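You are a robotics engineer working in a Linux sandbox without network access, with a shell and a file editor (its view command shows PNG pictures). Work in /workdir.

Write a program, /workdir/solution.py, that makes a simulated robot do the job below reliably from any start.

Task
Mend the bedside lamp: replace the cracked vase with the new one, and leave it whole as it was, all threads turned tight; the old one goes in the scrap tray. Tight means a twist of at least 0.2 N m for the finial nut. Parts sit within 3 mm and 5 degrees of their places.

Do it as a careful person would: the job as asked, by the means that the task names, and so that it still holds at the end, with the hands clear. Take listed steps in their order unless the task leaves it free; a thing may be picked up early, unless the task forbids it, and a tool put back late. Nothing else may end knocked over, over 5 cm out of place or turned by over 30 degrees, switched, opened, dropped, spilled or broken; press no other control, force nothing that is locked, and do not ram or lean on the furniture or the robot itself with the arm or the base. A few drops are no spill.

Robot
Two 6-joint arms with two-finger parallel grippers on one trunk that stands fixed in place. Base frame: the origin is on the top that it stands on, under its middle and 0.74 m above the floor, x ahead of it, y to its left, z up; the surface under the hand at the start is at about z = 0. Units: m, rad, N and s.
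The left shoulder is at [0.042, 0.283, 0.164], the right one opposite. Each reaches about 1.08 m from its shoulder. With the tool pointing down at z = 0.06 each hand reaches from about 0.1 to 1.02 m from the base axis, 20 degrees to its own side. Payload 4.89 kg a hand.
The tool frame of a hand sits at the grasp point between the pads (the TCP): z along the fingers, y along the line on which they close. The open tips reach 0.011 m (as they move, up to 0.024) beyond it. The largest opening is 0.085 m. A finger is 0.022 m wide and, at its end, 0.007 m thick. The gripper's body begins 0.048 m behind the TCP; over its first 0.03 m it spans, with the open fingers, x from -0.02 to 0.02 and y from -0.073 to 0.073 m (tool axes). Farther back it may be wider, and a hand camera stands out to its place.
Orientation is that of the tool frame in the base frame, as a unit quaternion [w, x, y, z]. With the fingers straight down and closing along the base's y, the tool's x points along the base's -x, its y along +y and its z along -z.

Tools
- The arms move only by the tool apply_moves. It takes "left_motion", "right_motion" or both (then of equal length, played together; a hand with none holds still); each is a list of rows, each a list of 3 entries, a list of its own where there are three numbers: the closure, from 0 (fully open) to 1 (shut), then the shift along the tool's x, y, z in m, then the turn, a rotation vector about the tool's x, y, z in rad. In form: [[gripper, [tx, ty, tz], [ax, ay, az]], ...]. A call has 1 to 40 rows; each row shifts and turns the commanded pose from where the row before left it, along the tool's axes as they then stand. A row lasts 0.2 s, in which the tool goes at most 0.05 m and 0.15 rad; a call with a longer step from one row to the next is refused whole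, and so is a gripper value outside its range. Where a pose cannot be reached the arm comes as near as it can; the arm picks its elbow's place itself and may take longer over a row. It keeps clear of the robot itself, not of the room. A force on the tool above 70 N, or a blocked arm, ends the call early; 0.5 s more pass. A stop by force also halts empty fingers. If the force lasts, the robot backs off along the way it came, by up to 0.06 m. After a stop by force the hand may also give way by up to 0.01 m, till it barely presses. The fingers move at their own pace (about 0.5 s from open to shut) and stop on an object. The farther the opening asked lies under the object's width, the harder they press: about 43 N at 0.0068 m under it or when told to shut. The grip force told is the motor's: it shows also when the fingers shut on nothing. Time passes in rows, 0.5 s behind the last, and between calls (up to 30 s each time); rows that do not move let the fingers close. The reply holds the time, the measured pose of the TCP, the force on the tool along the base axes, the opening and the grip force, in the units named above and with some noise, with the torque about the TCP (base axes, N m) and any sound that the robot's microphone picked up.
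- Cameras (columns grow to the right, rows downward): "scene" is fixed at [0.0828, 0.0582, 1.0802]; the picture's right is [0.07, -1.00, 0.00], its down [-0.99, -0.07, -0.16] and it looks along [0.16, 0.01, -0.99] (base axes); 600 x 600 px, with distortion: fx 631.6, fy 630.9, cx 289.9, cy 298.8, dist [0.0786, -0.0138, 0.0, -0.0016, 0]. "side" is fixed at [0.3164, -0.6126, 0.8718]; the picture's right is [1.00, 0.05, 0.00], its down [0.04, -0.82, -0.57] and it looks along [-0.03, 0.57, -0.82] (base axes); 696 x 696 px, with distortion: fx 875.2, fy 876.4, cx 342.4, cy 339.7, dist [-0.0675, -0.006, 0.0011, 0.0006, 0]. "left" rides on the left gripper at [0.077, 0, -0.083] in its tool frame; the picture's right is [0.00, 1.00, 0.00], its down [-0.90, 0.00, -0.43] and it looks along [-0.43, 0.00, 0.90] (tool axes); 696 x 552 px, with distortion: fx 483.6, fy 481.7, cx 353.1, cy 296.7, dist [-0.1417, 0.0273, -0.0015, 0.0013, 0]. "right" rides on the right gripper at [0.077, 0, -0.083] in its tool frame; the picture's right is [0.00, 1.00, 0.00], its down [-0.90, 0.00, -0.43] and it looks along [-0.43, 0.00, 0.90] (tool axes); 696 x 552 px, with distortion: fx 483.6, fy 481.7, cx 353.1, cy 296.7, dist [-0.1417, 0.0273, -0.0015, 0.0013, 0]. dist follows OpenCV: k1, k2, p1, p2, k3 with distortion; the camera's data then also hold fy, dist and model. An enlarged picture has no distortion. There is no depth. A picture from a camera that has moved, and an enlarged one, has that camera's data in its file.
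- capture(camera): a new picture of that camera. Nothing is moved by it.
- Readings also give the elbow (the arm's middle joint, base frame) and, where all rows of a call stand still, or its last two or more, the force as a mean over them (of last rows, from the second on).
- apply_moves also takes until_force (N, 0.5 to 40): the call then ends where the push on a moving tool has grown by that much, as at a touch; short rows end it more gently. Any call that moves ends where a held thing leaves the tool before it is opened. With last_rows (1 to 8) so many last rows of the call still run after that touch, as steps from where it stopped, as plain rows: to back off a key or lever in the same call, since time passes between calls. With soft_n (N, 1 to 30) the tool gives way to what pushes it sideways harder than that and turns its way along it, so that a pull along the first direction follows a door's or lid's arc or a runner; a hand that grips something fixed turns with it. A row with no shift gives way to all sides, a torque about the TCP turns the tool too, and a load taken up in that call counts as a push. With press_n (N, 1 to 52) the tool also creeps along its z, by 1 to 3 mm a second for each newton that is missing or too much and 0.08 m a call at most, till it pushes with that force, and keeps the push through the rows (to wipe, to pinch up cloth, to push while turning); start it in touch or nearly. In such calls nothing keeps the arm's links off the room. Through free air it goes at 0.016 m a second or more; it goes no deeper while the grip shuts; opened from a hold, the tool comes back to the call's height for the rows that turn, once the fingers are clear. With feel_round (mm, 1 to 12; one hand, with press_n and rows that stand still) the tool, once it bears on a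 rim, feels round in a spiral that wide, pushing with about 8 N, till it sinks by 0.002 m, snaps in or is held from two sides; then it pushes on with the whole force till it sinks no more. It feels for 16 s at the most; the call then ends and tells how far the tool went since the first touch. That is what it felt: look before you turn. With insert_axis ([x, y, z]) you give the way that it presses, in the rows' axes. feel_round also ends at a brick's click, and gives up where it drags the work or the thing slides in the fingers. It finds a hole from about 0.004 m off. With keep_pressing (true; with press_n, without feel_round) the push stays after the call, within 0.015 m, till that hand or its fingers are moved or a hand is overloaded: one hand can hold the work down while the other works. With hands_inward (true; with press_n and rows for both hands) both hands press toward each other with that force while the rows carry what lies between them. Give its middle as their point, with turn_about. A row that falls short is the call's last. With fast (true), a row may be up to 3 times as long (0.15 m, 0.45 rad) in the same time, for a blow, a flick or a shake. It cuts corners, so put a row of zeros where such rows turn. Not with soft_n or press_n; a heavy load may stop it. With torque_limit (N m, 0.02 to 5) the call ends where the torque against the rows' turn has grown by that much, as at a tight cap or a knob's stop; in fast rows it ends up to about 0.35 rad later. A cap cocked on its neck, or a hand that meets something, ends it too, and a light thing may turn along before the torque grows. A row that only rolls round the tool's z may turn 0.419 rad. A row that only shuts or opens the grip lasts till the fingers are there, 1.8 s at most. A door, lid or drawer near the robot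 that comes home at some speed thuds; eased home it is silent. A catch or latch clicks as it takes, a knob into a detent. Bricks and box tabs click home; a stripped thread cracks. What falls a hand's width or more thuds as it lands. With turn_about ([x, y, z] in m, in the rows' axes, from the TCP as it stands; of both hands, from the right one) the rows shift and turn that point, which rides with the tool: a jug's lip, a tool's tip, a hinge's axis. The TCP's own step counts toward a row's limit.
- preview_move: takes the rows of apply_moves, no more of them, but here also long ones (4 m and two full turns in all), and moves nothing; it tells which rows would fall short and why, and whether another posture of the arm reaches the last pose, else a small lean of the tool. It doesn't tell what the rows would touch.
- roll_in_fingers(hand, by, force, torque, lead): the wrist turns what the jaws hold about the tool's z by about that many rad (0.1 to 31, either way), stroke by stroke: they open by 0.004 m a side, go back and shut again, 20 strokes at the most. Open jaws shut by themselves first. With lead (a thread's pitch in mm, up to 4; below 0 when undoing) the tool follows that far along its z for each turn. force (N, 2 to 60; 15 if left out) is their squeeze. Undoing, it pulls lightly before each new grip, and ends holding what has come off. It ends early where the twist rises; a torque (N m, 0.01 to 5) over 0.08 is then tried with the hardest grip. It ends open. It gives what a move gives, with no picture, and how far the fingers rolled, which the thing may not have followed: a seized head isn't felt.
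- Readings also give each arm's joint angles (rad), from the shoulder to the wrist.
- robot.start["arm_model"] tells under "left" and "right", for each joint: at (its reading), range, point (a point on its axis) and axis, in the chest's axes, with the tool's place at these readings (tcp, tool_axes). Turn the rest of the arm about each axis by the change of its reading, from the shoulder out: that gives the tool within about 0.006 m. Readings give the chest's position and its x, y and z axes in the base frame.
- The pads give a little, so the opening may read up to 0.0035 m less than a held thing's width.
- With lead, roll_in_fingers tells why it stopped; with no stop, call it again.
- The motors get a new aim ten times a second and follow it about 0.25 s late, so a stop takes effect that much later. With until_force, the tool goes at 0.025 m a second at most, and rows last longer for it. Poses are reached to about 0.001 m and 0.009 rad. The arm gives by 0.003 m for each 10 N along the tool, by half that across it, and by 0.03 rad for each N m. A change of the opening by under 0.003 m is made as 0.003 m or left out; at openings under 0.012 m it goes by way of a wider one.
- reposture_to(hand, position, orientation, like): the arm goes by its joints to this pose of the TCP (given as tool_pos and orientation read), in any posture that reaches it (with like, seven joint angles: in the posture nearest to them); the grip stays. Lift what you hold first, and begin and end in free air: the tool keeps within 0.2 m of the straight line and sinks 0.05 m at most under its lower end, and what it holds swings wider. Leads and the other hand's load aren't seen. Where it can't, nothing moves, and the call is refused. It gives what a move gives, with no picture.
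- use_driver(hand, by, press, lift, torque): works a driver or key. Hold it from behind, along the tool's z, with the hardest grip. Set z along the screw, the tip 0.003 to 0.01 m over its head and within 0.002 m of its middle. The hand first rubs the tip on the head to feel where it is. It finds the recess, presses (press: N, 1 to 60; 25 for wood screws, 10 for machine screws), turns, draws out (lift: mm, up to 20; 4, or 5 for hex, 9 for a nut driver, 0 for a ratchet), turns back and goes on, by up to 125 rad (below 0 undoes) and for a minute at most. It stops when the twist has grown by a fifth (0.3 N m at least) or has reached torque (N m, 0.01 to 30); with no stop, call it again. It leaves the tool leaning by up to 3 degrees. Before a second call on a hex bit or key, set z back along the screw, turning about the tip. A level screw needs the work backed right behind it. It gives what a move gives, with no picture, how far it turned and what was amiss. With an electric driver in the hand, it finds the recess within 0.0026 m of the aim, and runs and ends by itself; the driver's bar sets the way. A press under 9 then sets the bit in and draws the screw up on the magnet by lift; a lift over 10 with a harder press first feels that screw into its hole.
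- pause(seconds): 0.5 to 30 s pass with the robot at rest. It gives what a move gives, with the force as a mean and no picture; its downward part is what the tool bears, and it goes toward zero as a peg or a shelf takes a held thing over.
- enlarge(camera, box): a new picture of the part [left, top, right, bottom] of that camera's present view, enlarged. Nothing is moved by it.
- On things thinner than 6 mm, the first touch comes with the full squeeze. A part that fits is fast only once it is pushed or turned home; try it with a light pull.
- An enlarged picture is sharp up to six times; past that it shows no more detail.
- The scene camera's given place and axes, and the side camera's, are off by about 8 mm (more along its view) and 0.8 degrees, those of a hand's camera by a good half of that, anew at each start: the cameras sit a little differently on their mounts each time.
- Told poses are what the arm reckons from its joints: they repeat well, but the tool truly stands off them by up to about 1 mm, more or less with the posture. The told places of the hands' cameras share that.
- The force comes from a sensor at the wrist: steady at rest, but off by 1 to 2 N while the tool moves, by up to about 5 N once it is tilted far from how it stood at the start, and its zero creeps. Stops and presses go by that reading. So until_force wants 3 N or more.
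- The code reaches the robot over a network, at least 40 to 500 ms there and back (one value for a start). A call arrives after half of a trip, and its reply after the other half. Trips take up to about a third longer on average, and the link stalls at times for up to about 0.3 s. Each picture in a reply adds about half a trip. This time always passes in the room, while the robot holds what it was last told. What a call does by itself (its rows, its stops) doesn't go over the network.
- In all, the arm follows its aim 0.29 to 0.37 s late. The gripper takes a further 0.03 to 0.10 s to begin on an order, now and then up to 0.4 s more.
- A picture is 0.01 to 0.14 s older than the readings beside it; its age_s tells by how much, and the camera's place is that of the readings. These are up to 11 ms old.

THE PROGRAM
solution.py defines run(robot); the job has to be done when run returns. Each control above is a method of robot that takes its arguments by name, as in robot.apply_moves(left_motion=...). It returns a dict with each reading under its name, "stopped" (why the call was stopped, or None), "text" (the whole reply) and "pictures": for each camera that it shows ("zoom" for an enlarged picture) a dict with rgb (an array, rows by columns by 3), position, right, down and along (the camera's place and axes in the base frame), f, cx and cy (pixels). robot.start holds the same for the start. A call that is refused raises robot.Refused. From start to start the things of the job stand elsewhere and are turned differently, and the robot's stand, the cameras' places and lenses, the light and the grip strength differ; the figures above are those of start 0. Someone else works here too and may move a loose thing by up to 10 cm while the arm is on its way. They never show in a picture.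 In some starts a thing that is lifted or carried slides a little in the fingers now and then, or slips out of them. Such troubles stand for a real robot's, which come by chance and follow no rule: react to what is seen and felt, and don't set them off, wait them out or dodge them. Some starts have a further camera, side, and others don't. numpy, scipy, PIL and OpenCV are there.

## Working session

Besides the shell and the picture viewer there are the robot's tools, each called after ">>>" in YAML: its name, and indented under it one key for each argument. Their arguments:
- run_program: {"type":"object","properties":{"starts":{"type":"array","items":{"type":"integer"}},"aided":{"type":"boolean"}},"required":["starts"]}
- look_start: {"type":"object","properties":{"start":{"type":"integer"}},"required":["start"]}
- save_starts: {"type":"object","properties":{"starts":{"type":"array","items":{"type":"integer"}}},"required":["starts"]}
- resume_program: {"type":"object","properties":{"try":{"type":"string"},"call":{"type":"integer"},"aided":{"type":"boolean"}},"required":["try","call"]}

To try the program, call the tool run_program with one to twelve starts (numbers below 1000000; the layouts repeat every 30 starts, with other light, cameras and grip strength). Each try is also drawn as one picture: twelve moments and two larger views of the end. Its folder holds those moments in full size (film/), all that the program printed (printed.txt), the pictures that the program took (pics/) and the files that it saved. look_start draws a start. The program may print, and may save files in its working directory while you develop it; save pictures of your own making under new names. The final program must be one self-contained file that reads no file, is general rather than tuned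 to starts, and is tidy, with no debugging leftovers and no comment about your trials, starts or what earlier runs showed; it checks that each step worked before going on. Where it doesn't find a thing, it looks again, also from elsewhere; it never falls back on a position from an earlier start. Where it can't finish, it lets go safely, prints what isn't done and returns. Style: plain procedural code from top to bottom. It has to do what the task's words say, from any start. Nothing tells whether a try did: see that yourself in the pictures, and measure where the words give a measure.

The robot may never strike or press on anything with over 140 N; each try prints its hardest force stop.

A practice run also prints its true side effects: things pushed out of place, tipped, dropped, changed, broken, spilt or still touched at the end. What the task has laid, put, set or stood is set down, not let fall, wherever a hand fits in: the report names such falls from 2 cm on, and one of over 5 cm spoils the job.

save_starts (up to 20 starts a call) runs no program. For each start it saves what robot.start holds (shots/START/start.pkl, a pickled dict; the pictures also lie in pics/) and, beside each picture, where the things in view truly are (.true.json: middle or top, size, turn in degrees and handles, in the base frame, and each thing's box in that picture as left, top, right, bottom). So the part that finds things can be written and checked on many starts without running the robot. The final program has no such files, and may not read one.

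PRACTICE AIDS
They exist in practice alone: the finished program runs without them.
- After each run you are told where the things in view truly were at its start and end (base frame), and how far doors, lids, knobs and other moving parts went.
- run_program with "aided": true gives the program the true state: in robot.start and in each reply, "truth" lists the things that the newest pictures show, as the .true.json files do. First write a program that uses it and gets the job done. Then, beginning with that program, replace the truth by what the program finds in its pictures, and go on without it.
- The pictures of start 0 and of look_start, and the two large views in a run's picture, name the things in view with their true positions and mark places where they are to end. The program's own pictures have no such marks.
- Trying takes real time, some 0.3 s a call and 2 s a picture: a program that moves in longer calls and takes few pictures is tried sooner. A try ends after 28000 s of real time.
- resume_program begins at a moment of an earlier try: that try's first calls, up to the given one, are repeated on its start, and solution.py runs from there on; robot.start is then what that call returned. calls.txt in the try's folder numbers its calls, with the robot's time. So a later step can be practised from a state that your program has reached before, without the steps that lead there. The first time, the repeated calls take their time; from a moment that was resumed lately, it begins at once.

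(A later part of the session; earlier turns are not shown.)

View /workdir/v/a.png

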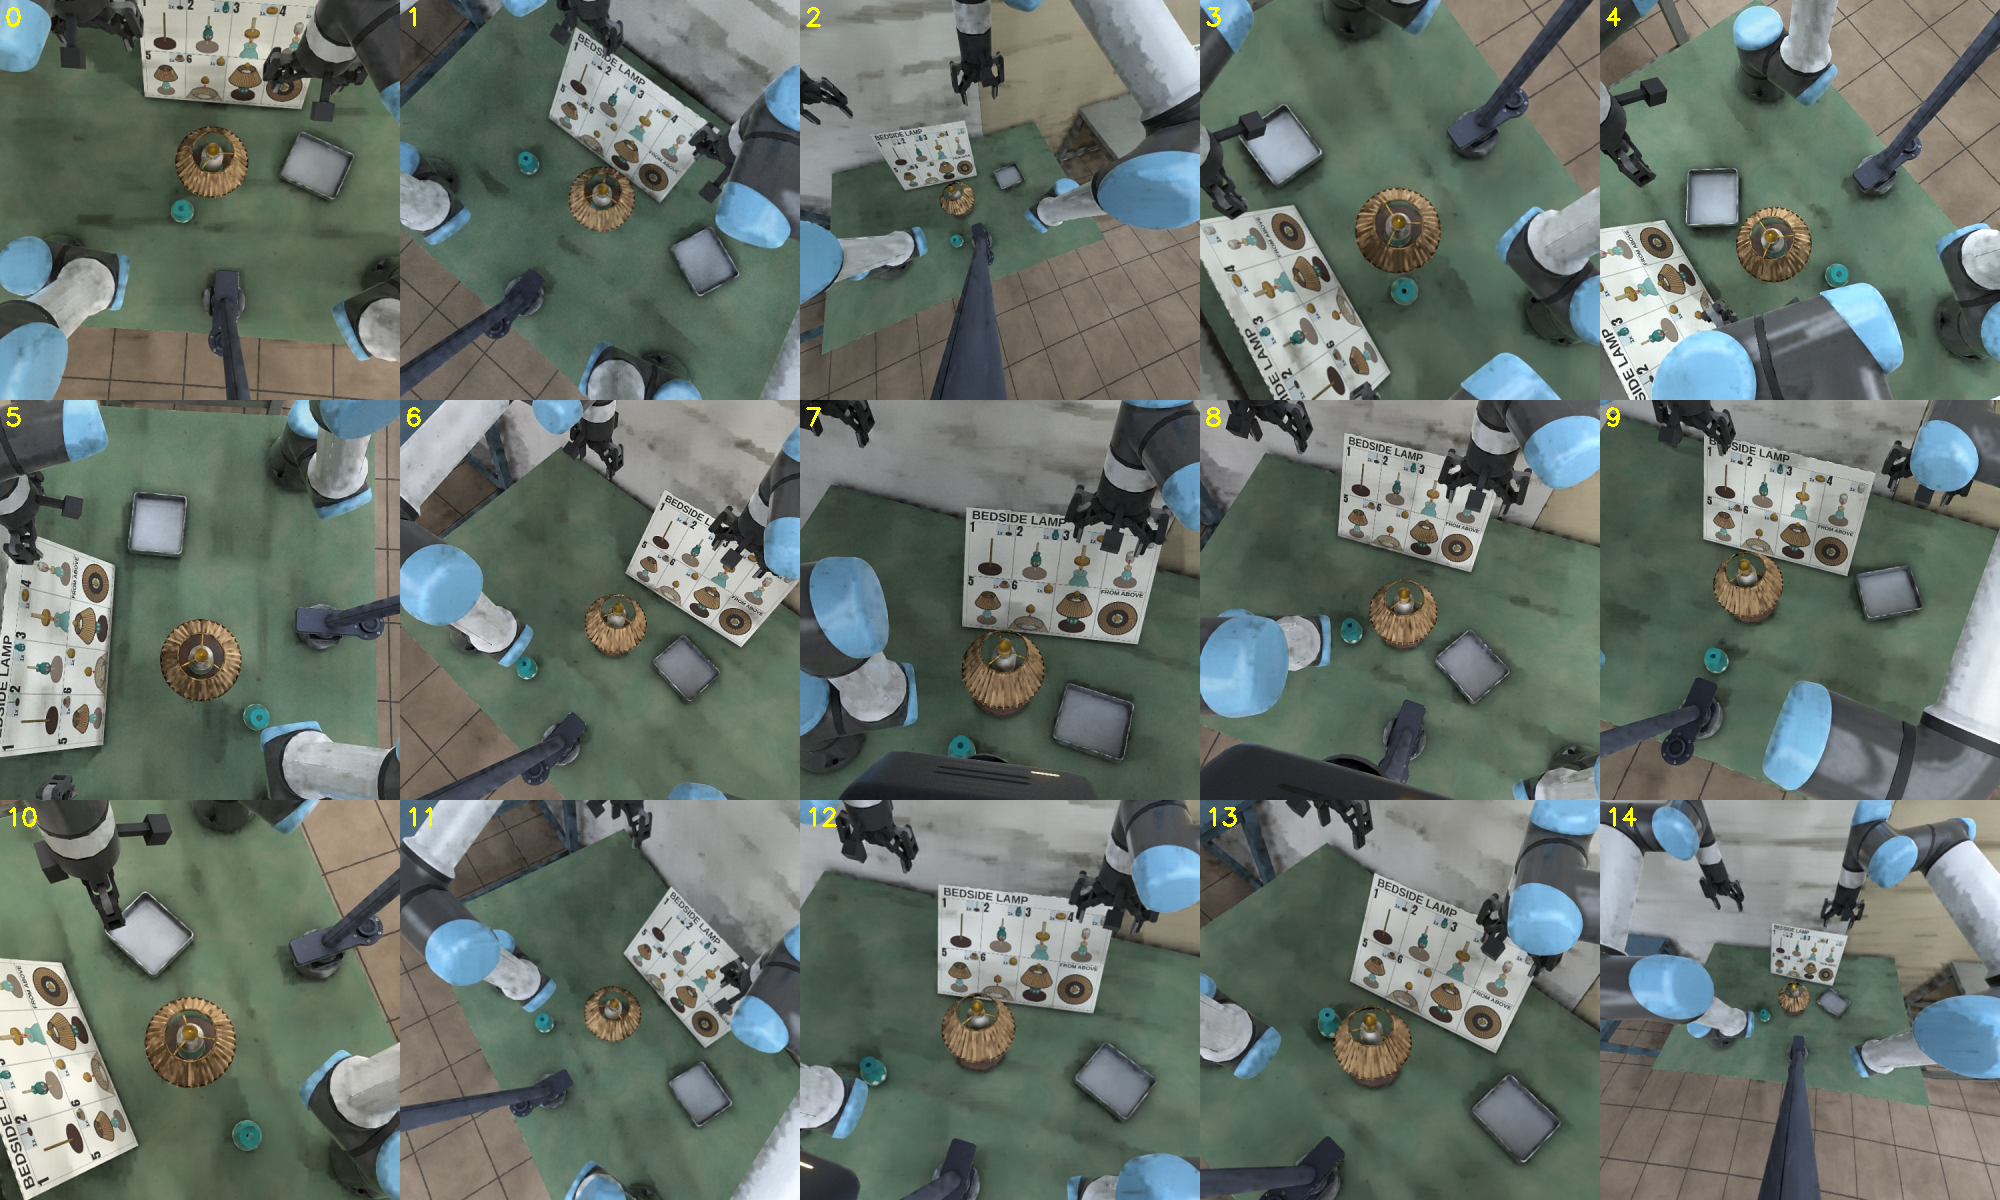

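View /workdir/v/b.png

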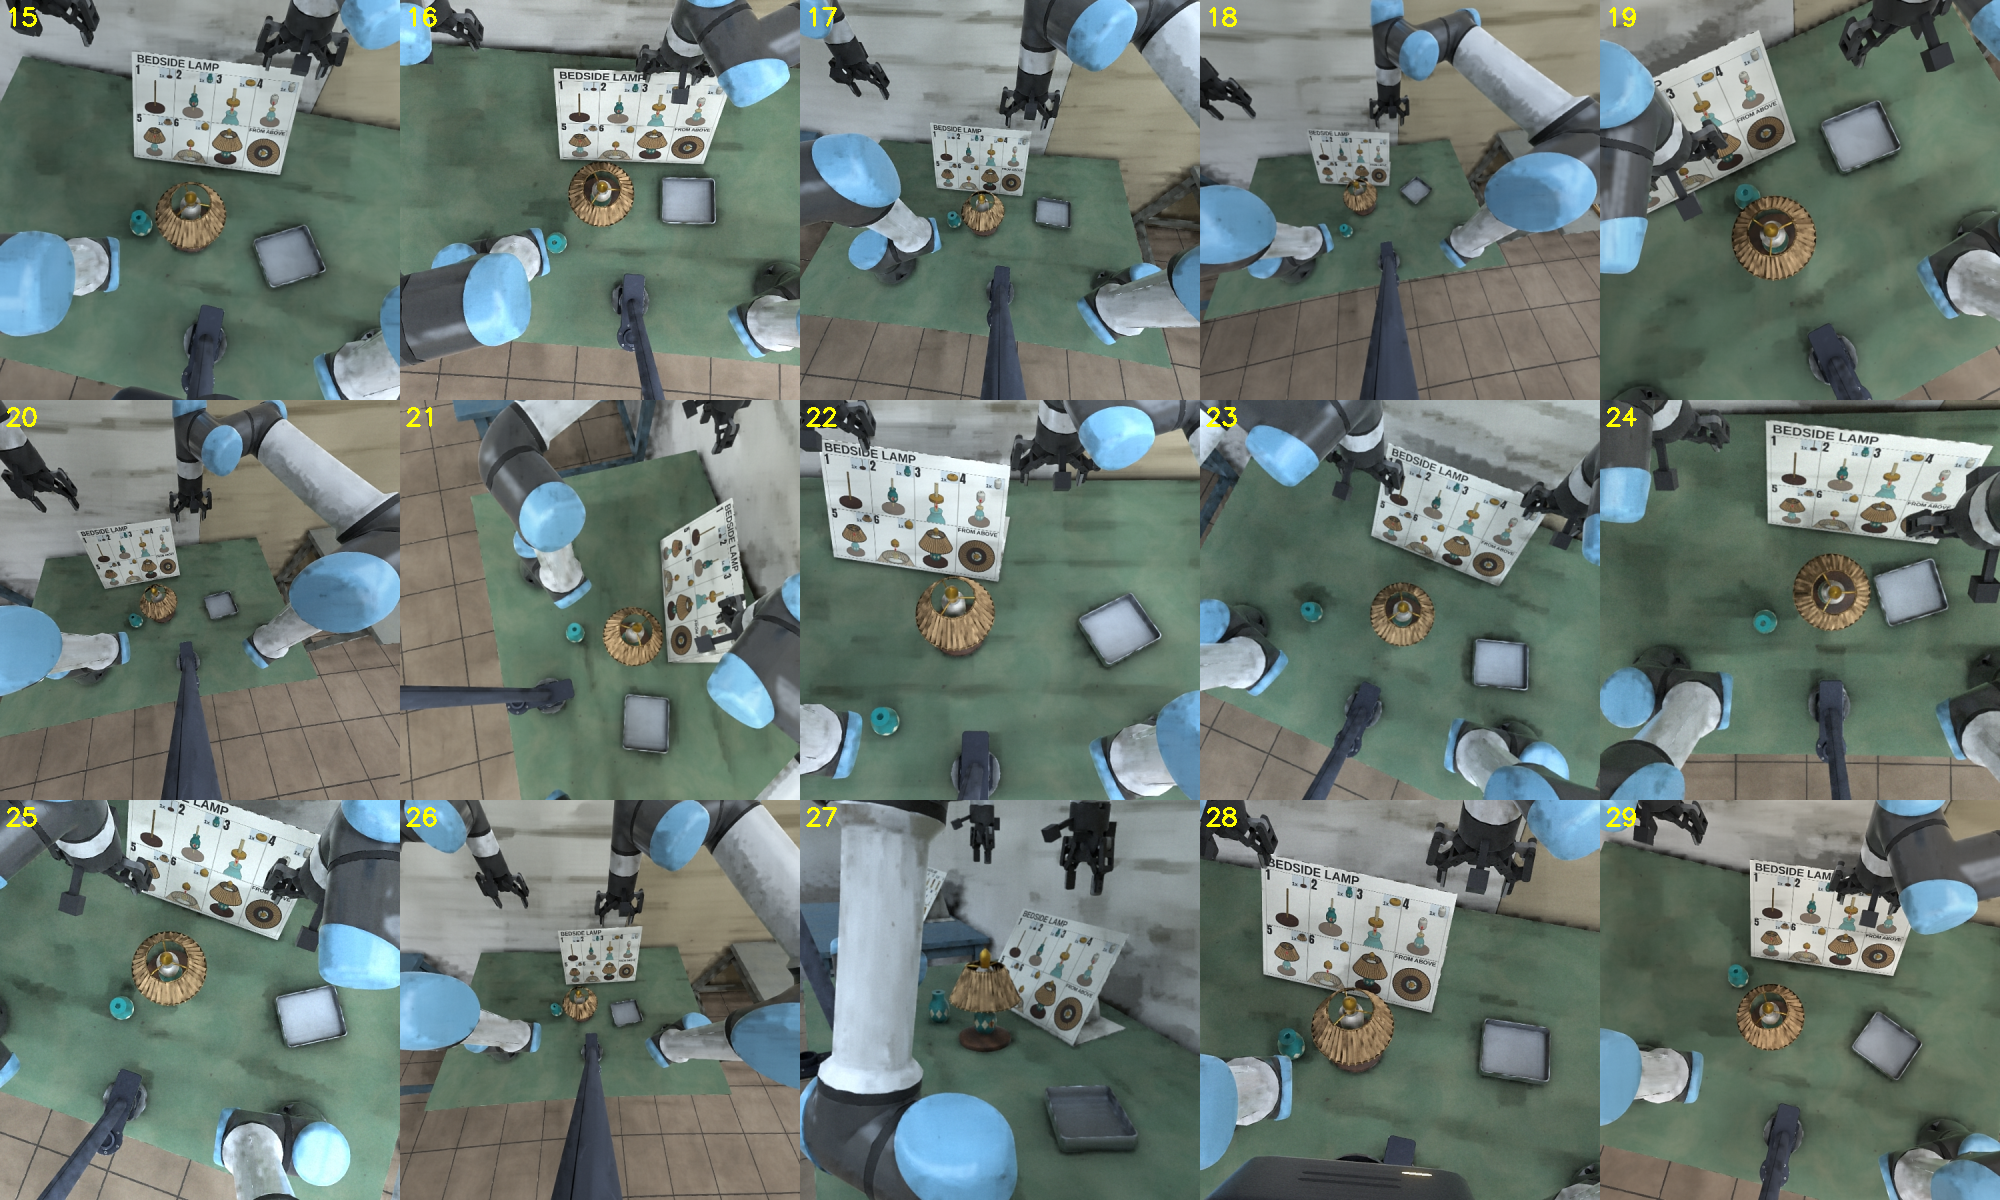

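```bash
cd /workdir; cat > summ.py <<'E'
import json,pickle,numpy as np,glob
def truth(s):
    th={}
    for f in glob.glob(f'shots/{s}/pics/*.true.json'):
        for t in json.load(open(f))['things']: th[t['name']]=t
    return th
if __name__=='__main__':
  sizes=set()
  for s in range(30):
    th=truth(s)
    st=pickle.load(open(f'shots/{s}/start.pkl','rb'))
    g=lambda n:(th[n].get('centre',th[n].get('top'))[:2],th[n]['yaw']) if n in th else None
    for n,t in th.items(): sizes.add((n,tuple(t['size'])))
    print(s,'side' in st['pictures'],'lamp',g('finial nut'),'new',g('new vase'),'tray',g('old scrap'),'leaf',g('leaflet'),'f',st['pictures']['left']['f'],st['pictures']['right']['f'],st['pictures']['left']['rgb'].shape, st['arm_model']['left']['point'][0],st['arm_model']['right']['point'][0])
  for x in sorted(sizes): print(x)
E
python3 summ.py
python3 - <<'E'
import pickle,numpy as np
from scipy.spatial.transform import Rotation as R
for s in range(0,30,2):
    st=pickle.load(open(f'/workdir/shots/{s}/start.pkl','rb'))
    for h in ('left',):
        q=st[h+'_orientation']; M=R.from_quat([q[1],q[2],q[3],q[0]]).as_matrix(); p=st['pictures'][h]
        print(s,h,np.round(M.T@(p['position']-st[h+'_tool_pos']),4),np.round(M.T@p['along'],3),p['cx'],p['cy'],p['dist'],q,st[h+'_joint angles'])
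E
```

```text
0 True lamp ([0.325, 0.05], -90.0) new ([0.213, 0.116], 1.0) tray ([0.353, -0.22], -113.0) leaf ([0.611, 0.026], -92.0) f 483.6 483.6 (552, 696, 3) [0.06, 0.42, 0.0] [0.06, -0.42, 0.0]
1 True lamp ([0.325, 0.0], -90.0) new ([0.284, 0.235], -161.0) tray ([0.386, -0.319], -113.0) leaf ([0.534, 0.086], -89.0) f 483.6 483.6 (552, 696, 3) [0.06, 0.42, 0.0] [0.06, -0.42, 0.0]
2 True lamp ([0.225, 0.05], -90.0) new ([0.041, 0.115], 47.0) tray ([0.307, -0.263], -85.0) leaf ([0.499, 0.112], -95.0) f 483.6 483.6 (552, 696, 3) [0.06, 0.42, 0.0] [0.06, -0.42, 0.0]
3 True lamp ([0.275, 0.1], -90.0) new ([0.328, 0.209], -178.0) tray ([0.385, -0.217], -86.0) leaf ([0.534, 0.121], -91.0) f 483.6 483.6 (552, 696, 3) [0.06, 0.42, 0.0] [0.06, -0.42, 0.0]
4 True lamp ([0.325, 0.0], -90.0) new ([0.243, 0.144], 172.0) tray ([0.377, -0.208], -125.0) leaf ([0.618, -0.032], -93.0) f 483.6 483.6 (552, 696, 3) [0.06, 0.42, 0.0] [0.06, -0.42, 0.0]
5 True lamp ([0.275, 0.1], -90.0) new ([0.143, 0.214], 141.0) tray ([0.4, -0.23], -92.0) leaf ([0.586, 0.089], -88.0) f 483.6 483.6 (552, 696, 3) [0.06, 0.42, 0.0] [0.06, -0.42, 0.0]
6 True lamp ([0.325, 0.1], -90.0) new ([0.076, 0.211], -114.0) tray ([0.388, -0.121], -97.0) leaf ([0.63, 0.014], -84.0) f 483.6 483.6 (552, 696, 3) [0.06, 0.42, 0.0] [0.06, -0.42, 0.0]
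7 True lamp ([0.275, 0.1], -90.0) new ([0.106, 0.134], -151.0) tray ([0.258, -0.11], -91.0) leaf ([0.531, 0.052], -78.0) f 483.6 483.6 (552, 696, 3) [0.06, 0.42, 0.0] [0.06, -0.42, 0.0]
8 True lamp ([0.275, 0.1], -90.0) new ([0.204, 0.221], -32.0) tray ([0.228, -0.107], -121.0) leaf None f 483.6 483.6 (552, 696, 3) [0.06, 0.42, 0.0] [0.06, -0.42, 0.0]
9 True lamp ([0.325, 0.0], -90.0) new ([0.134, 0.016], 42.0) tray ([0.465, -0.339], -59.0) leaf ([0.561, -0.004], -86.0) f 483.6 483.6 (552, 696, 3) [0.06, 0.42, 0.0] [0.06, -0.42, 0.0]
10 True lamp ([0.325, 0.1], -90.0) new ([0.278, 0.301], 132.0) tray ([0.327, -0.165], -63.0) leaf ([0.603, 0.048], -85.0) f 483.6 483.6 (552, 696, 3) [0.06, 0.42, 0.0] [0.06, -0.42, 0.0]
11 True lamp ([0.275, 0.1], -90.0) new ([0.081, 0.197], 154.0) tray ([0.395, -0.23], -88.0) leaf ([0.562, 0.097], -82.0) f 483.6 483.6 (552, 696, 3) [0.06, 0.42, 0.0] [0.06, -0.42, 0.0]
12 True lamp ([0.325, 0.05], -90.0) new ([0.178, 0.27], -169.0) tray ([0.327, -0.291], -116.0) leaf ([0.565, 0.012], -82.0) f 483.6 483.6 (552, 696, 3) [0.06, 0.42, 0.0] [0.06, -0.42, 0.0]
13 True lamp ([0.275, 0.1], -90.0) new ([0.26, 0.239], 126.0) tray ([0.39, -0.225], -95.0) leaf ([0.535, 0.126], -76.0) f 483.6 483.6 (552, 696, 3) [0.06, 0.42, 0.0] [0.06, -0.42, 0.0]
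14 True lamp ([0.275, 0.05], -90.0) new ([0.178, 0.206], -145.0) tray ([0.315, -0.182], -123.0) leaf ([0.565, 0.016], -98.0) f 483.6 483.6 (552, 696, 3) [0.06, 0.42, 0.0] [0.06, -0.42, 0.0]
15 True lamp ([0.275, 0.1], -90.0) new ([0.248, 0.228], 86.0) tray ([0.255, -0.164], -60.0) leaf ([0.564, 0.109], -85.0) f 483.6 483.6 (552, 696, 3) [0.06, 0.42, 0.0] [0.06, -0.42, 0.0]
16 True lamp ([0.275, 0.1], -90.0) new ([0.141, 0.214], 99.0) tray ([0.288, -0.148], -87.0) leaf ([0.491, 0.021], -88.0) f 483.6 483.6 (552, 696, 3) [0.06, 0.42, 0.0] [0.06, -0.42, 0.0]
17 True lamp ([0.275, 0.1], -90.0) new ([0.255, 0.227], -142.0) tray ([0.353, -0.204], -94.0) leaf ([0.528, 0.148], -90.0) f 483.6 483.6 (552, 696, 3) [0.06, 0.42, 0.0] [0.06, -0.42, 0.0]
18 True lamp ([0.325, 0.1], -90.0) new ([0.176, 0.193], -137.0) tray ([0.367, -0.214], -56.0) leaf ([0.568, 0.128], -101.0) f 483.6 483.6 (552, 696, 3) [0.06, 0.42, 0.0] [0.06, -0.42, 0.0]
19 True lamp ([0.275, 0.0], -90.0) new ([0.394, 0.014], 61.0) tray ([0.409, -0.284], -94.0) leaf ([0.565, 0.065], -90.0) f 483.6 483.6 (552, 696, 3) [0.06, 0.42, 0.0] [0.06, -0.42, 0.0]
20 True lamp ([0.275, 0.1], -90.0) new ([0.228, 0.226], -22.0) tray ([0.257, -0.205], -82.0) leaf ([0.567, 0.2], -85.0) f 483.6 483.6 (552, 696, 3) [0.06, 0.42, 0.0] [0.06, -0.42, 0.0]
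21 True lamp ([0.275, 0.1], -90.0) new ([0.115, 0.166], -45.0) tray ([0.257, -0.141], -109.0) leaf ([0.52, 0.194], -104.0) f 483.6 483.6 (552, 696, 3) [0.06, 0.42, 0.0] [0.06, -0.42, 0.0]
22 True lamp ([0.325, 0.05], -90.0) new ([0.105, 0.198], 123.0) tray ([0.325, -0.329], -62.0) leaf ([0.581, 0.148], -99.0) f 483.6 483.6 (552, 696, 3) [0.06, 0.42, 0.0] [0.06, -0.42, 0.0]
23 True lamp ([0.275, 0.0], -90.0) new ([0.19, 0.248], 55.0) tray ([0.264, -0.31], -72.0) leaf ([0.577, -0.021], -90.0) f 483.6 483.6 (552, 696, 3) [0.06, 0.42, 0.0] [0.06, -0.42, 0.0]
24 True lamp ([0.275, 0.0], -90.0) new ([0.202, 0.157], -27.0) tray ([0.274, -0.198], -72.0) leaf ([0.516, -0.068], -97.0) f 483.6 483.6 (552, 696, 3) [0.06, 0.42, 0.0] [0.06, -0.42, 0.0]
25 True lamp ([0.325, 0.0], -90.0) new ([0.205, 0.086], 121.0) tray ([0.342, -0.361], -58.0) leaf ([0.602, -0.016], -91.0) f 483.6 483.6 (552, 696, 3) [0.06, 0.42, 0.0] [0.06, -0.42, 0.0]
26 True lamp ([0.225, 0.05], -90.0) new ([0.223, 0.184], 159.0) tray ([0.198, -0.191], -81.0) leaf ([0.501, -0.065], -89.0) f 483.6 483.6 (552, 696, 3) [0.06, 0.42, 0.0] [0.06, -0.42, 0.0]
27 True lamp ([0.325, 0.15], -90.0) new ([0.251, 0.306], 142.0) tray ([0.371, -0.225], -109.0) leaf ([0.571, 0.254], -80.0) f 483.6 483.6 (552, 696, 3) [0.06, 0.42, 0.0] [0.06, -0.42, 0.0]
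28 True lamp ([0.275, 0.15], -90.0) new ([0.232, 0.285], 20.0) tray ([0.334, -0.207], -87.0) leaf ([0.494, 0.201], -92.0) f 483.6 483.6 (552, 696, 3) [0.06, 0.42, 0.0] [0.06, -0.42, 0.0]
29 True lamp ([0.275, 0.1], -90.0) new ([0.379, 0.227], -82.0) tray ([0.288, -0.22], -114.0) leaf ([0.571, 0.012], -85.0) f 483.6 483.6 (552, 696, 3) [0.06, 0.42, 0.0] [0.06, -0.42, 0.0]
('brass vase cap', (0.042, 0.04, 0.014))
('cracked vase', (0.057, 0.054, 0.085))
('finial nut', (0.027, 0.027, 0.03))
('leaflet', (0.42, 0.193, 0.265))
('new vase', (0.057, 0.054, 0.085))
('old scrap', (0.144, 0.124))
('opal diffuser', (0.048, 0.046, 0.07))
('pleated bedside shade', (0.174, 0.174, 0.096))
('scrap tray', (0.15, 0.13, 0.03))
('weighted lamp foot', (0.132, 0.132, 0.219))
0 left [ 0.0771 -0.0003 -0.0825] [-0.432  0.     0.902] 353.1 296.7 [-0.1417  0.0273 -0.0015  0.0013  0.    ] [0.001, -0.002, 1.0, 0.001] [0.133, -0.216, 0.0, 1.398, 1.183, 1.573, 0.136]
2 left [ 0.0774 -0.0001 -0.0828] [-0.43  -0.002  0.903] 353.1 296.7 [-0.1417  0.0273 -0.0015  0.0013  0.    ] [0.0, 0.0, 1.0, 0.0] [-0.056, -0.185, 0.0, 1.513, 1.326, 1.571, -0.056]
4 left [ 0.0773 -0.0004 -0.0828] [-0.429 -0.001  0.903] 353.1 296.7 [-0.1417  0.0273 -0.0015  0.0013  0.    ] [0.0, 0.0, 1.0, 0.0] [0.337, -0.054, 0.0, 1.471, 1.417, 1.571, 0.337]
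6 left [ 0.077   0.     -0.0828] [-0.43  -0.001  0.903] 353.1 296.7 [-0.1417  0.0273 -0.0015  0.0013  0.    ] [0.0, 0.0, 1.0, 0.0] [-0.155, -0.112, 0.0, 1.581, 1.468, 1.571, -0.155]
8 left [ 0.0769 -0.0004 -0.0825] [-0.43  -0.001  0.903] 353.1 296.7 [-0.1417  0.0273 -0.0015  0.0013  0.    ] [0.0, 0.0, 1.0, 0.0] [-0.353, -0.386, 0.0, 1.588, 1.204, 1.571, -0.353]
10 left [ 0.0766 -0.0003 -0.0828] [-0.432  0.001  0.902] 353.1 296.7 [-0.1417  0.0273 -0.0015  0.0013  0.    ] [0.0, 0.0, 1.0, -0.001] [-0.353, -0.225, 0.0, 1.52, 1.295, 1.569, -0.353]
12 left [ 0.0766 -0.0003 -0.0826] [-0.43   0.     0.903] 353.1 296.7 [-0.1417  0.0273 -0.0015  0.0013  0.    ] [0.0, 0.001, 1.0, 0.0] [0.003, -0.143, 0.0, 1.522, 1.379, 1.571, 0.003]
14 left [ 0.0767  0.0004 -0.0831] [-0.43   0.001  0.903] 353.1 296.7 [-0.1417  0.0273 -0.0015  0.0013  0.    ] [0.0, 0.0, 1.0, 0.0] [-0.143, -0.129, 0.0, 1.473, 1.346, 1.571, -0.141]
16 left [ 0.0768 -0.0004 -0.083 ] [-0.431  0.001  0.902] 353.1 296.7 [-0.1417  0.0273 -0.0015  0.0013  0.    ] [0.0, 0.0, 1.0, 0.0] [-0.293, -0.154, 0.0, 1.538, 1.384, 1.571, -0.293]
18 left [ 0.0771 -0.0007 -0.0825] [-0.431  0.001  0.902] 353.1 296.7 [-0.1417  0.0273 -0.0015  0.0013  0.    ] [0.0, 0.001, 1.0, 0.0] [-0.319, -0.202, 0.0, 1.417, 1.213, 1.571, -0.321]
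20 left [ 0.0769 -0.0001 -0.0829] [-0.431 -0.002  0.902] 353.1 296.7 [-0.1417  0.0273 -0.0015  0.0013  0.    ] [-0.001, 0.0, 1.0, 0.0] [-0.093, -0.188, 0.0, 1.414, 1.223, 1.571, -0.093]
22 left [ 0.0766 -0.0002 -0.0829] [-0.429 -0.001  0.903] 353.1 296.7 [-0.1417  0.0273 -0.0015  0.0013  0.    ] [0.001, 0.001, 1.0, 0.0] [0.108, -0.04, 0.0, 1.384, 1.344, 1.571, 0.106]
24 left [ 0.0772 -0.0006 -0.083 ] [-0.431 -0.     0.902] 353.1 296.7 [-0.1417  0.0273 -0.0015  0.0013  0.    ] [0.0, 0.001, 1.0, 0.0] [0.093, -0.063, 0.0, 1.47, 1.407, 1.571, 0.091]
26 left [ 0.0769  0.0006 -0.0833] [-0.429  0.     0.903] 353.1 296.7 [-0.1417  0.0273 -0.0015  0.0013  0.    ] [0.0, 0.0, 1.0, 0.0] [0.033, -0.108, 0.0, 1.447, 1.339, 1.571, 0.033]
28 left [ 0.077  -0.0001 -0.083 ] [-0.43  -0.001  0.903] 353.1 296.7 [-0.1417  0.0273 -0.0015  0.0013  0.    ] [0.001, 0.0, 1.0, 0.0] [-0.241, -0.344, 0.0, 1.688, 1.346, 1.569, -0.239]
```

```bash
cd /workdir; cat > lib0.py <<'E'
import numpy as np, cv2, pickle
from scipy.spatial.transform import Rotation as Rot
def pose(r,h):
    q=r[h+'_orientation']
    return np.array(r[h+'_tool_pos'],float),Rot.from_quat([q[1],q[2],q[3],q[0]]).as_matrix()
DOWN=np.array([[-1.,0,0],[0,1,0],[0,0,-1]])
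def Rz(a): return Rot.from_euler('z',a).as_matrix()
def Ry(a): return Rot.from_euler('y',a).as_matrix()
def rows_to(p,R,p1,R1,g,step=0.04,turn=0.13):
    rv=Rot.from_matrix(R.T@R1).as_rotvec()
    n=max(1,int(np.ceil(max(np.linalg.norm(p1-p)/step,np.linalg.norm(rv)/turn))))
    out=[];Rk=R
    for k in range(n):
        out.append([g,(Rk.T@(p1-p)/n).tolist(),(rv/n).tolist()])
        Rk=Rk@Rot.from_rotvec(rv/n).as_matrix()
    return out
class S: pass
def init(robot):
    S.robot=robot;S.r=robot.start;S.g={'left':0.,'right':0.}
def brief(h,tag=''):
    r=S.r
    print(tag,'t',r['time'],'p',r[h+'_tool_pos'],'q',r[h+'_orientation'],'F',r[h+'_force'],'T',r[h+'_wrist_torque'],'w',r[h+'_grip_width'],r[h+'_grip_force'],'stop',r['stopped'],list(r.get('pictures',{})))
def go(h,p1,R1=None,step=0.04,tag='go',**kw):
    p,R=pose(S.r,h)
    rows=rows_to(p,R,np.array(p1,float),R if R1 is None else R1,S.g[h],step)
    for i in range(0,len(rows),40):
        S.r=S.robot.apply_moves(**{h+'_motion':rows[i:i+40]},**kw)
    brief(h,tag)
    return S.r
def grip(h,g):
    S.g[h]=g
    S.r=S.robot.apply_moves(**{h+'_motion':[[g,[0,0,0],[0,0,0]]]*2});brief(h,'grip')
def snap(cam,name):
    r=S.robot.capture(camera=cam)
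    p=r['pictures'][cam]
    cv2.imwrite(name+'.png',p['rgb'][:,:,::-1]); pickle.dump((p,{k:v for k,v in S.r.items() if k!='pictures'}),open(name+'.pkl','wb'))
    return r
def zoom(cam,box,name):
    r=S.robot.enlarge(camera=cam,box=box)
    p=r['pictures']['zoom']
    cv2.imwrite(name+'.png',p['rgb'][:,:,::-1]); pickle.dump((p,{k:v for k,v in S.r.items() if k!='pictures'}),open(name+'.pkl','wb'))
    return r
def tr(name,r=None):
    t=(r or S.r)['truth']
    if isinstance(t,dict): t=t.get('things',t)
    return [x for x in t if x['name']==name][0]
E
cat lib0.py > solution.py; cat >> solution.py <<'E'
def run(robot):
    init(robot)
    print(robot.start.get('truth'))
    h='right'
    L=np.array([0.325,0.05,0])
    go('left',[0.4,0.45,0.45],DOWN)
    print(S.r['text']); print(S.r.keys())
    go(h,L+[0,0,0.33],DOWN)
    r=snap(h,'a1'); print(r['text'], r.keys())
    go(h,L+[0,0,0.27],DOWN)
    snap(h,'a2')
    r=zoom(h,[200,170,500,470],'a3'); print(r['text'],{k:v for k,v in r['pictures']['zoom'].items() if k!='rgb'},r['pictures']['zoom']['rgb'].shape)
    go(h,[0.45,0.03,0.42],Ry(-0.3)@DOWN)
    snap(h,'a4')
    zoom(h,[100,50,350,300],'a5')
    zoom(h,[350,50,600,300],'a6')
    go(h,[0.3,-0.2,0.35],Rz(np.pi/2)@DOWN)
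    go(h,[0.325,-0.1,0.12],Rz(np.pi/2)@Ry(-0.7)@DOWN)
    snap(h,'a7')
    snap('scene','a8')
E
```

```text
(no output)
```

>>> run_program:
  starts: [0]
  aided: true

```text
start 0: the program ran to its end; ended at 15 s after 14 calls; force stops 0; side effects: none; picture: runs/003_start0/film.png
truly, at the start (base frame, m): new vase middle [0.213, 0.116, 0.043], turned 1.0 degrees; brass vase cap middle [0.325, 0.05, 0.116], turned -90.0 degrees; opal diffuser middle [0.325, 0.05, 0.158], turned -90.0 degrees; pleated bedside shade middle [0.325, 0.05, 0.161], turned -90.0 degrees; finial nut middle [0.325, 0.05, 0.224], turned -90.0 degrees; cracked vase middle [0.325, 0.05, 0.067], turned -90.0 degrees; old scrap top [0.353, -0.22, 0.004], turned -113.0 degrees; leaflet middle [0.611, 0.026, 0.133], turned -92.0 degrees; weighted lamp foot middle [0.325, 0.05, 0.109], turned -90.0 degrees
truly, at the end (base frame, m): new vase middle [0.213, 0.116, 0.043], turned 1.0 degrees; brass vase cap middle [0.325, 0.05, 0.116], turned -90.0 degrees; opal diffuser middle [0.325, 0.05, 0.158], turned -90.0 degrees; pleated bedside shade middle [0.325, 0.05, 0.161], turned -90.0 degrees; finial nut middle [0.325, 0.05, 0.224], turned -90.0 degrees; cracked vase middle [0.325, 0.05, 0.067], turned -90.0 degrees; old scrap top [0.353, -0.22, 0.004], turned -113.0 degrees; scrap tray middle [0.353, -0.22, 0.015], turned -113.0 degrees; weighted lamp foot middle [0.325, 0.05, 0.109], turned -90.0 degrees; leaflet middle [0.611, 0.026, 0.133], turned -92.0 degrees
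 [0.325, 0.05, 0.109], 'size': [0.132, 0.132, 0.219], 'yaw': -90.0, 'tilt': 0, 'foot_top_z': [0.0, 0.219]}]
go t 2.0 p [0.3995, 0.4498, 0.4499] q [0.001, -0.002, 1.0, -0.001] F [0.0, 0.2, 0.1] T [-0.02, -0.01, 0.02] w 0.0851 0.2 stop None []
time: 2.0
left_tool_pos: [0.3995, 0.4498, 0.4499]
left_orientation: [0.001, -0.002, 1.0, -0.001]
left_force: [0.0, 0.2, 0.1]
left_wrist_torque: [-0.02, -0.01, 0.02]
left_grip_width: 0.0851
left_grip_force: 0.2
left_joint angles: [-0.494, -0.377, 0.0, 1.602, 1.227, 1.569, -0.49]
left_elbow: [-0.0741, 0.3401, 0.5589]
right_tool_pos: [0.3784, -0.089, 0.4378]
right_orientation: [0.0, 0.0, 1.0, 0.0]
right_force: [0.2, 0.0, 0.1]
right_wrist_torque: [0.01, 0.04, 0.0]
right_grip_width: 0.0851
right_grip_force: 0.0
right_joint angles: [0.508, -0.099, 0.0, 1.431, 1.333, 1.571, 0.51]
right_elbow: [0.0201, -0.4339, 0.5872]
left joints allow a turn about the tool's z of: [2.443, -3.491]
chest position: [0.0001, -0.0001, 0.1638]
chest axes: [[1.0, 0.0, 0.0], [0.0, 1.0, 0.0], [0.0, 0.0, 1.0]]
dict_keys(['stopped', 'text', 'time', 'left_tool_pos', 'left_orientation', 'left_force', 'left_wrist_torque', 'left_grip_width', 'left_grip_force', 'left_joint angles', 'left_elbow', 'right_tool_pos', 'right_orientation', 'right_force', 'right_wrist_torque', 'right_grip_width', 'right_grip_force', 'right_joint angles', 'right_elbow', "left joints allow a turn about the tool's z of", 'chest position', 'chest axes', 'truth', 'pictures'])
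go t 3.9 p [0.3249, 0.0503, 0.3297] q [0.001, 0.0, 1.0, -0.001] F [0.5, 0.5, 0.2] T [-0.06, 0.04, -0.01] w 0.0851 0.1 stop None []
taken dict_keys(['stopped', 'text', 'taken', 'truth', 'pictures'])
go t 5.3 p [0.3248, 0.05, 0.2703] q [0.0, 0.0, 1.0, 0.0] F [0.2, 0.1, 0.8] T [-0.01, 0.02, -0.02] w 0.0851 0.1 stop None []
1.77 times; it has an f, cx and cy of its own {'position': array([0.2481, 0.0502, 0.3535]), 'right': array([6.0e-04, 1.0e+00, 1.9e-03]), 'down': array([ 0.9019, -0.0013,  0.4319]), 'along': array([ 0.4319,  0.0015, -0.9019]), 'f': 854.6, 'cx': 354.3, 'cy': 230.1, 'age_s': 0.112} (549, 696, 3)
go t 7.7 p [0.4502, 0.0294, 0.4196] q [0.146, -0.001, 0.989, 0.002] F [-0.1, -0.5, -0.3] T [0.07, -0.05, -0.02] w 0.0851 0.1 stop None []
go t 11.8 p [0.2995, -0.1998, 0.3496] q [0.002, -0.706, 0.708, -0.002] F [0.1, -0.2, 0.1] T [0.03, 0.01, 0.0] w 0.0851 0.1 stop None []
go t 14.1 p [0.3248, -0.0998, 0.1196] q [0.243, -0.664, 0.665, 0.241] F [-0.5, -0.6, 0.4] T [0.01, -0.09, -0.01] w 0.0851 0.0 stop None []
```

```bash
cd /workdir/runs/003_start0; ls . pics film; cat calls.txt; python3 -c "
import cv2,numpy as np
def m(ns,o):
    ims=[cv2.resize(cv2.imread(n+'.png'),(696,552)) for n in ns]
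    cv2.imwrite(o,np.vstack([np.hstack(ims[i:i+2]) for i in range(0,len(ims),2)]))
m(['a1','a2','a3','a7'],'/workdir/v/a.png');m(['a4','a5','a6','a8'],'/workdir/v/b.png')"
```

```text
.:
a1.pkl
a1.png
a2.pkl
a2.png
a3.pkl
a3.png
a4.pkl
a4.png
a5.pkl
a5.png
a6.pkl
a6.png
a7.pkl
a7.png
a8.pkl
a8.png
calls.txt
film
film.png
pics
printed.txt
solution.py

film:
00_0s.png
01_0s.png
02_5s.png
03_5s.png
04_5s.png
05_12s.png
06_12s.png
07_14s.png
08_14s.png
09_14s.png
10_15s.png
11_15s.png

pics:
000_left.json
000_left.png
000_right.json
000_right.png
000_scene.json
000_scene.png
000_side.json
000_side.png
003_right.json
003_right.png
006_right.json
006_right.png
007_zoom.json
007_zoom.png
009_right.json
009_right.png
010_zoom.json
010_zoom.png
011_zoom.json
011_zoom.png
015_right.json
015_right.png
016_scene.json
016_scene.png
1 2.0 s apply_moves
2 3.9 s apply_moves
3 4.0 s capture
4 5.3 s apply_moves
5 5.5 s capture
6 5.7 s enlarge
7 7.7 s apply_moves
8 7.8 s capture
9 8.1 s enlarge
10 8.3 s enlarge
11 11.8 s apply_moves
12 14.1 s apply_moves
13 14.2 s capture
14 14.4 s capture
```

View /workdir/v/a.png

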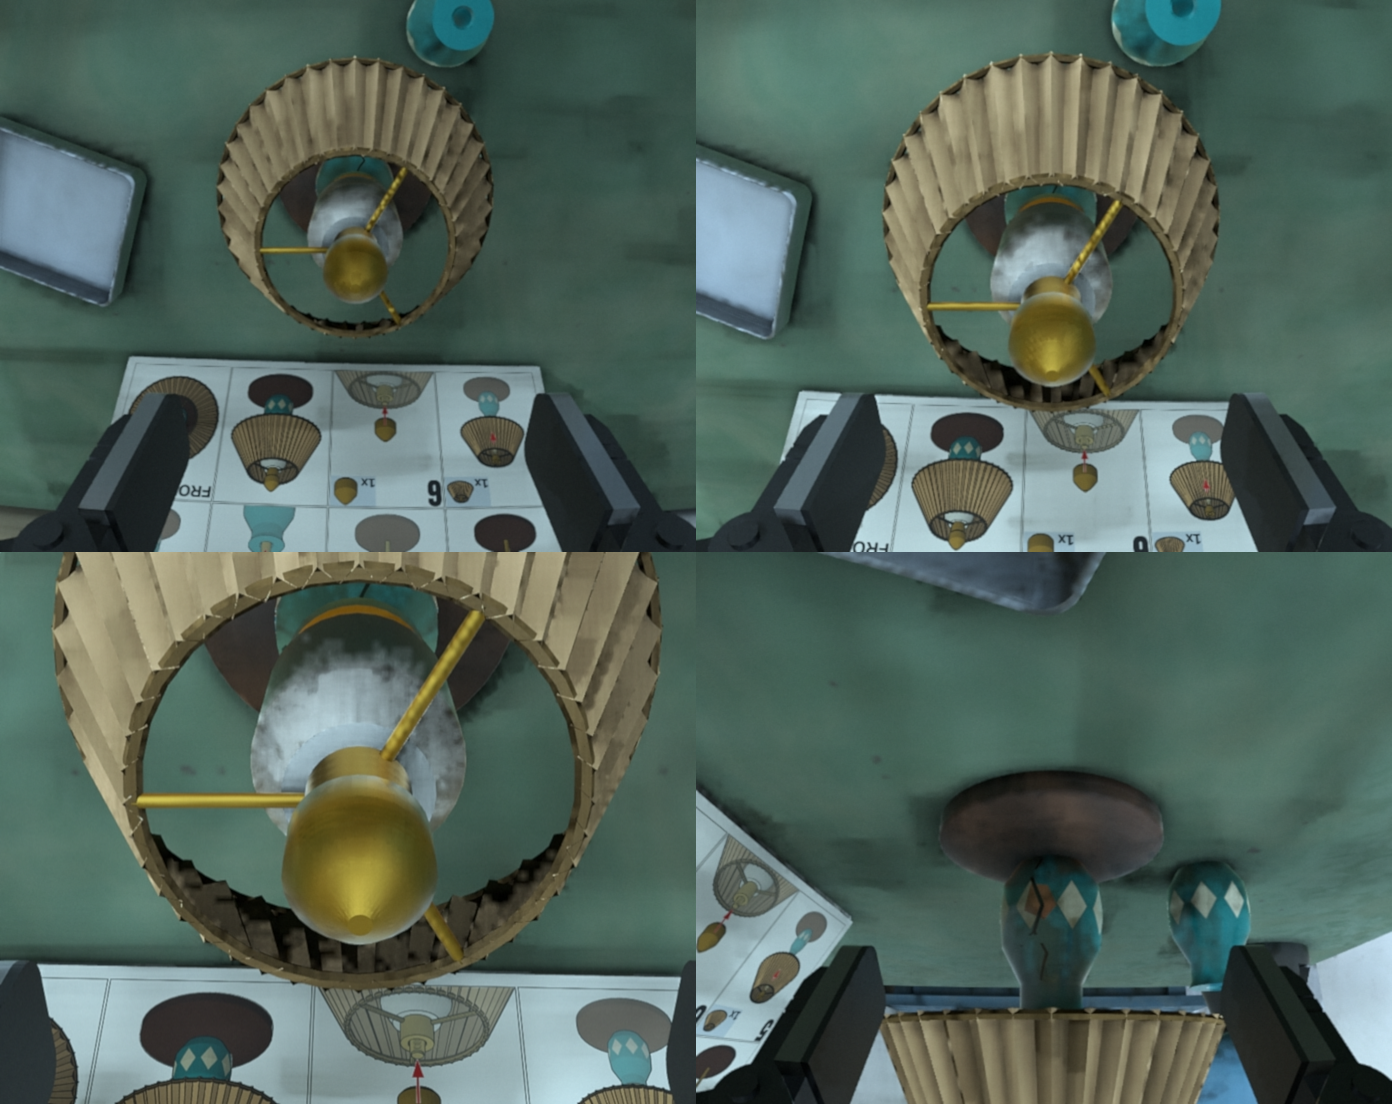

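View /workdir/v/b.png

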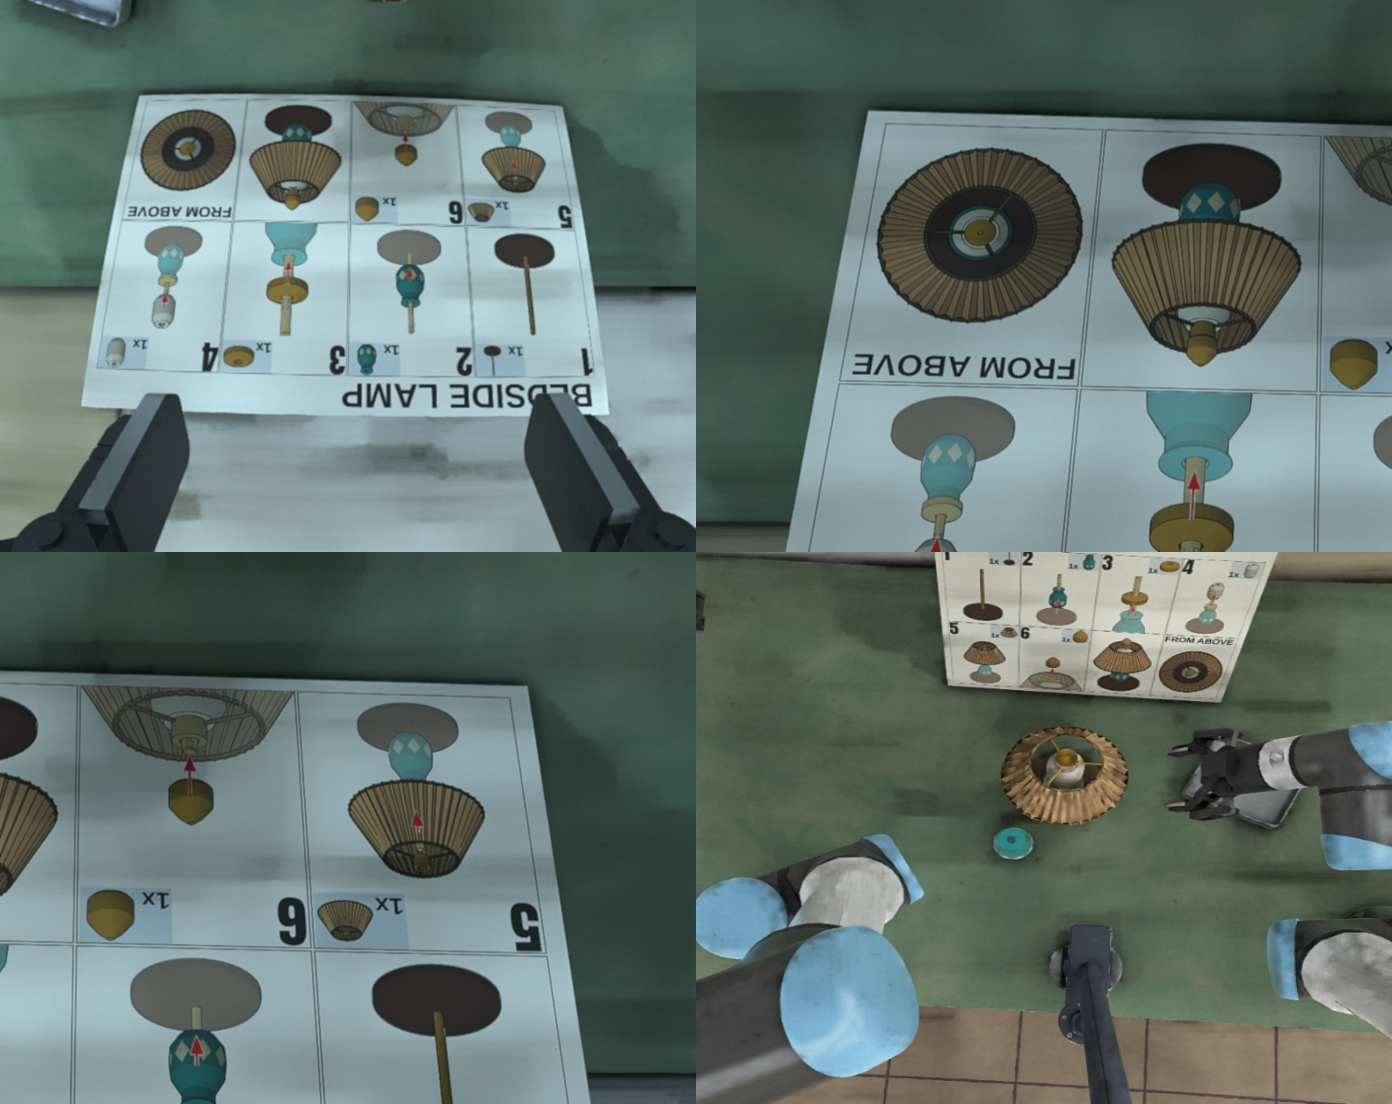

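```bash
cd /workdir; cat lib0.py > solution.py; cat >> solution.py <<'E'
def show(*names):
    t=S.r['truth']
    for x in t:
        if x['name'] in names: print('   ',x['name'],x['centre'],x['yaw'],x['tilt'])
def run(robot):
    init(robot)
    h='right'
    L=np.array([0.325,0.05,0])
    go('left',[0.4,0.45,0.45],DOWN)
    go(h,L+[0,0,0.30],DOWN)
    grip(h,0.45)
    go(h,L+[0,0,0.232],DOWN)
    snap(h,'a1')
    for k in range(3):
        S.r=robot.roll_in_fingers(hand=h,by=-25,force=30,torque=1.0,lead=-1.5)
        print(S.r['text'])
        S.r.update({'truth':snap(h,'a2_%d'%k)['truth']}); show('finial nut','weighted lamp foot','pleated bedside shade')
        if S.r[h+'_grip_force']>3: break
E
```

```text
(no output)
```

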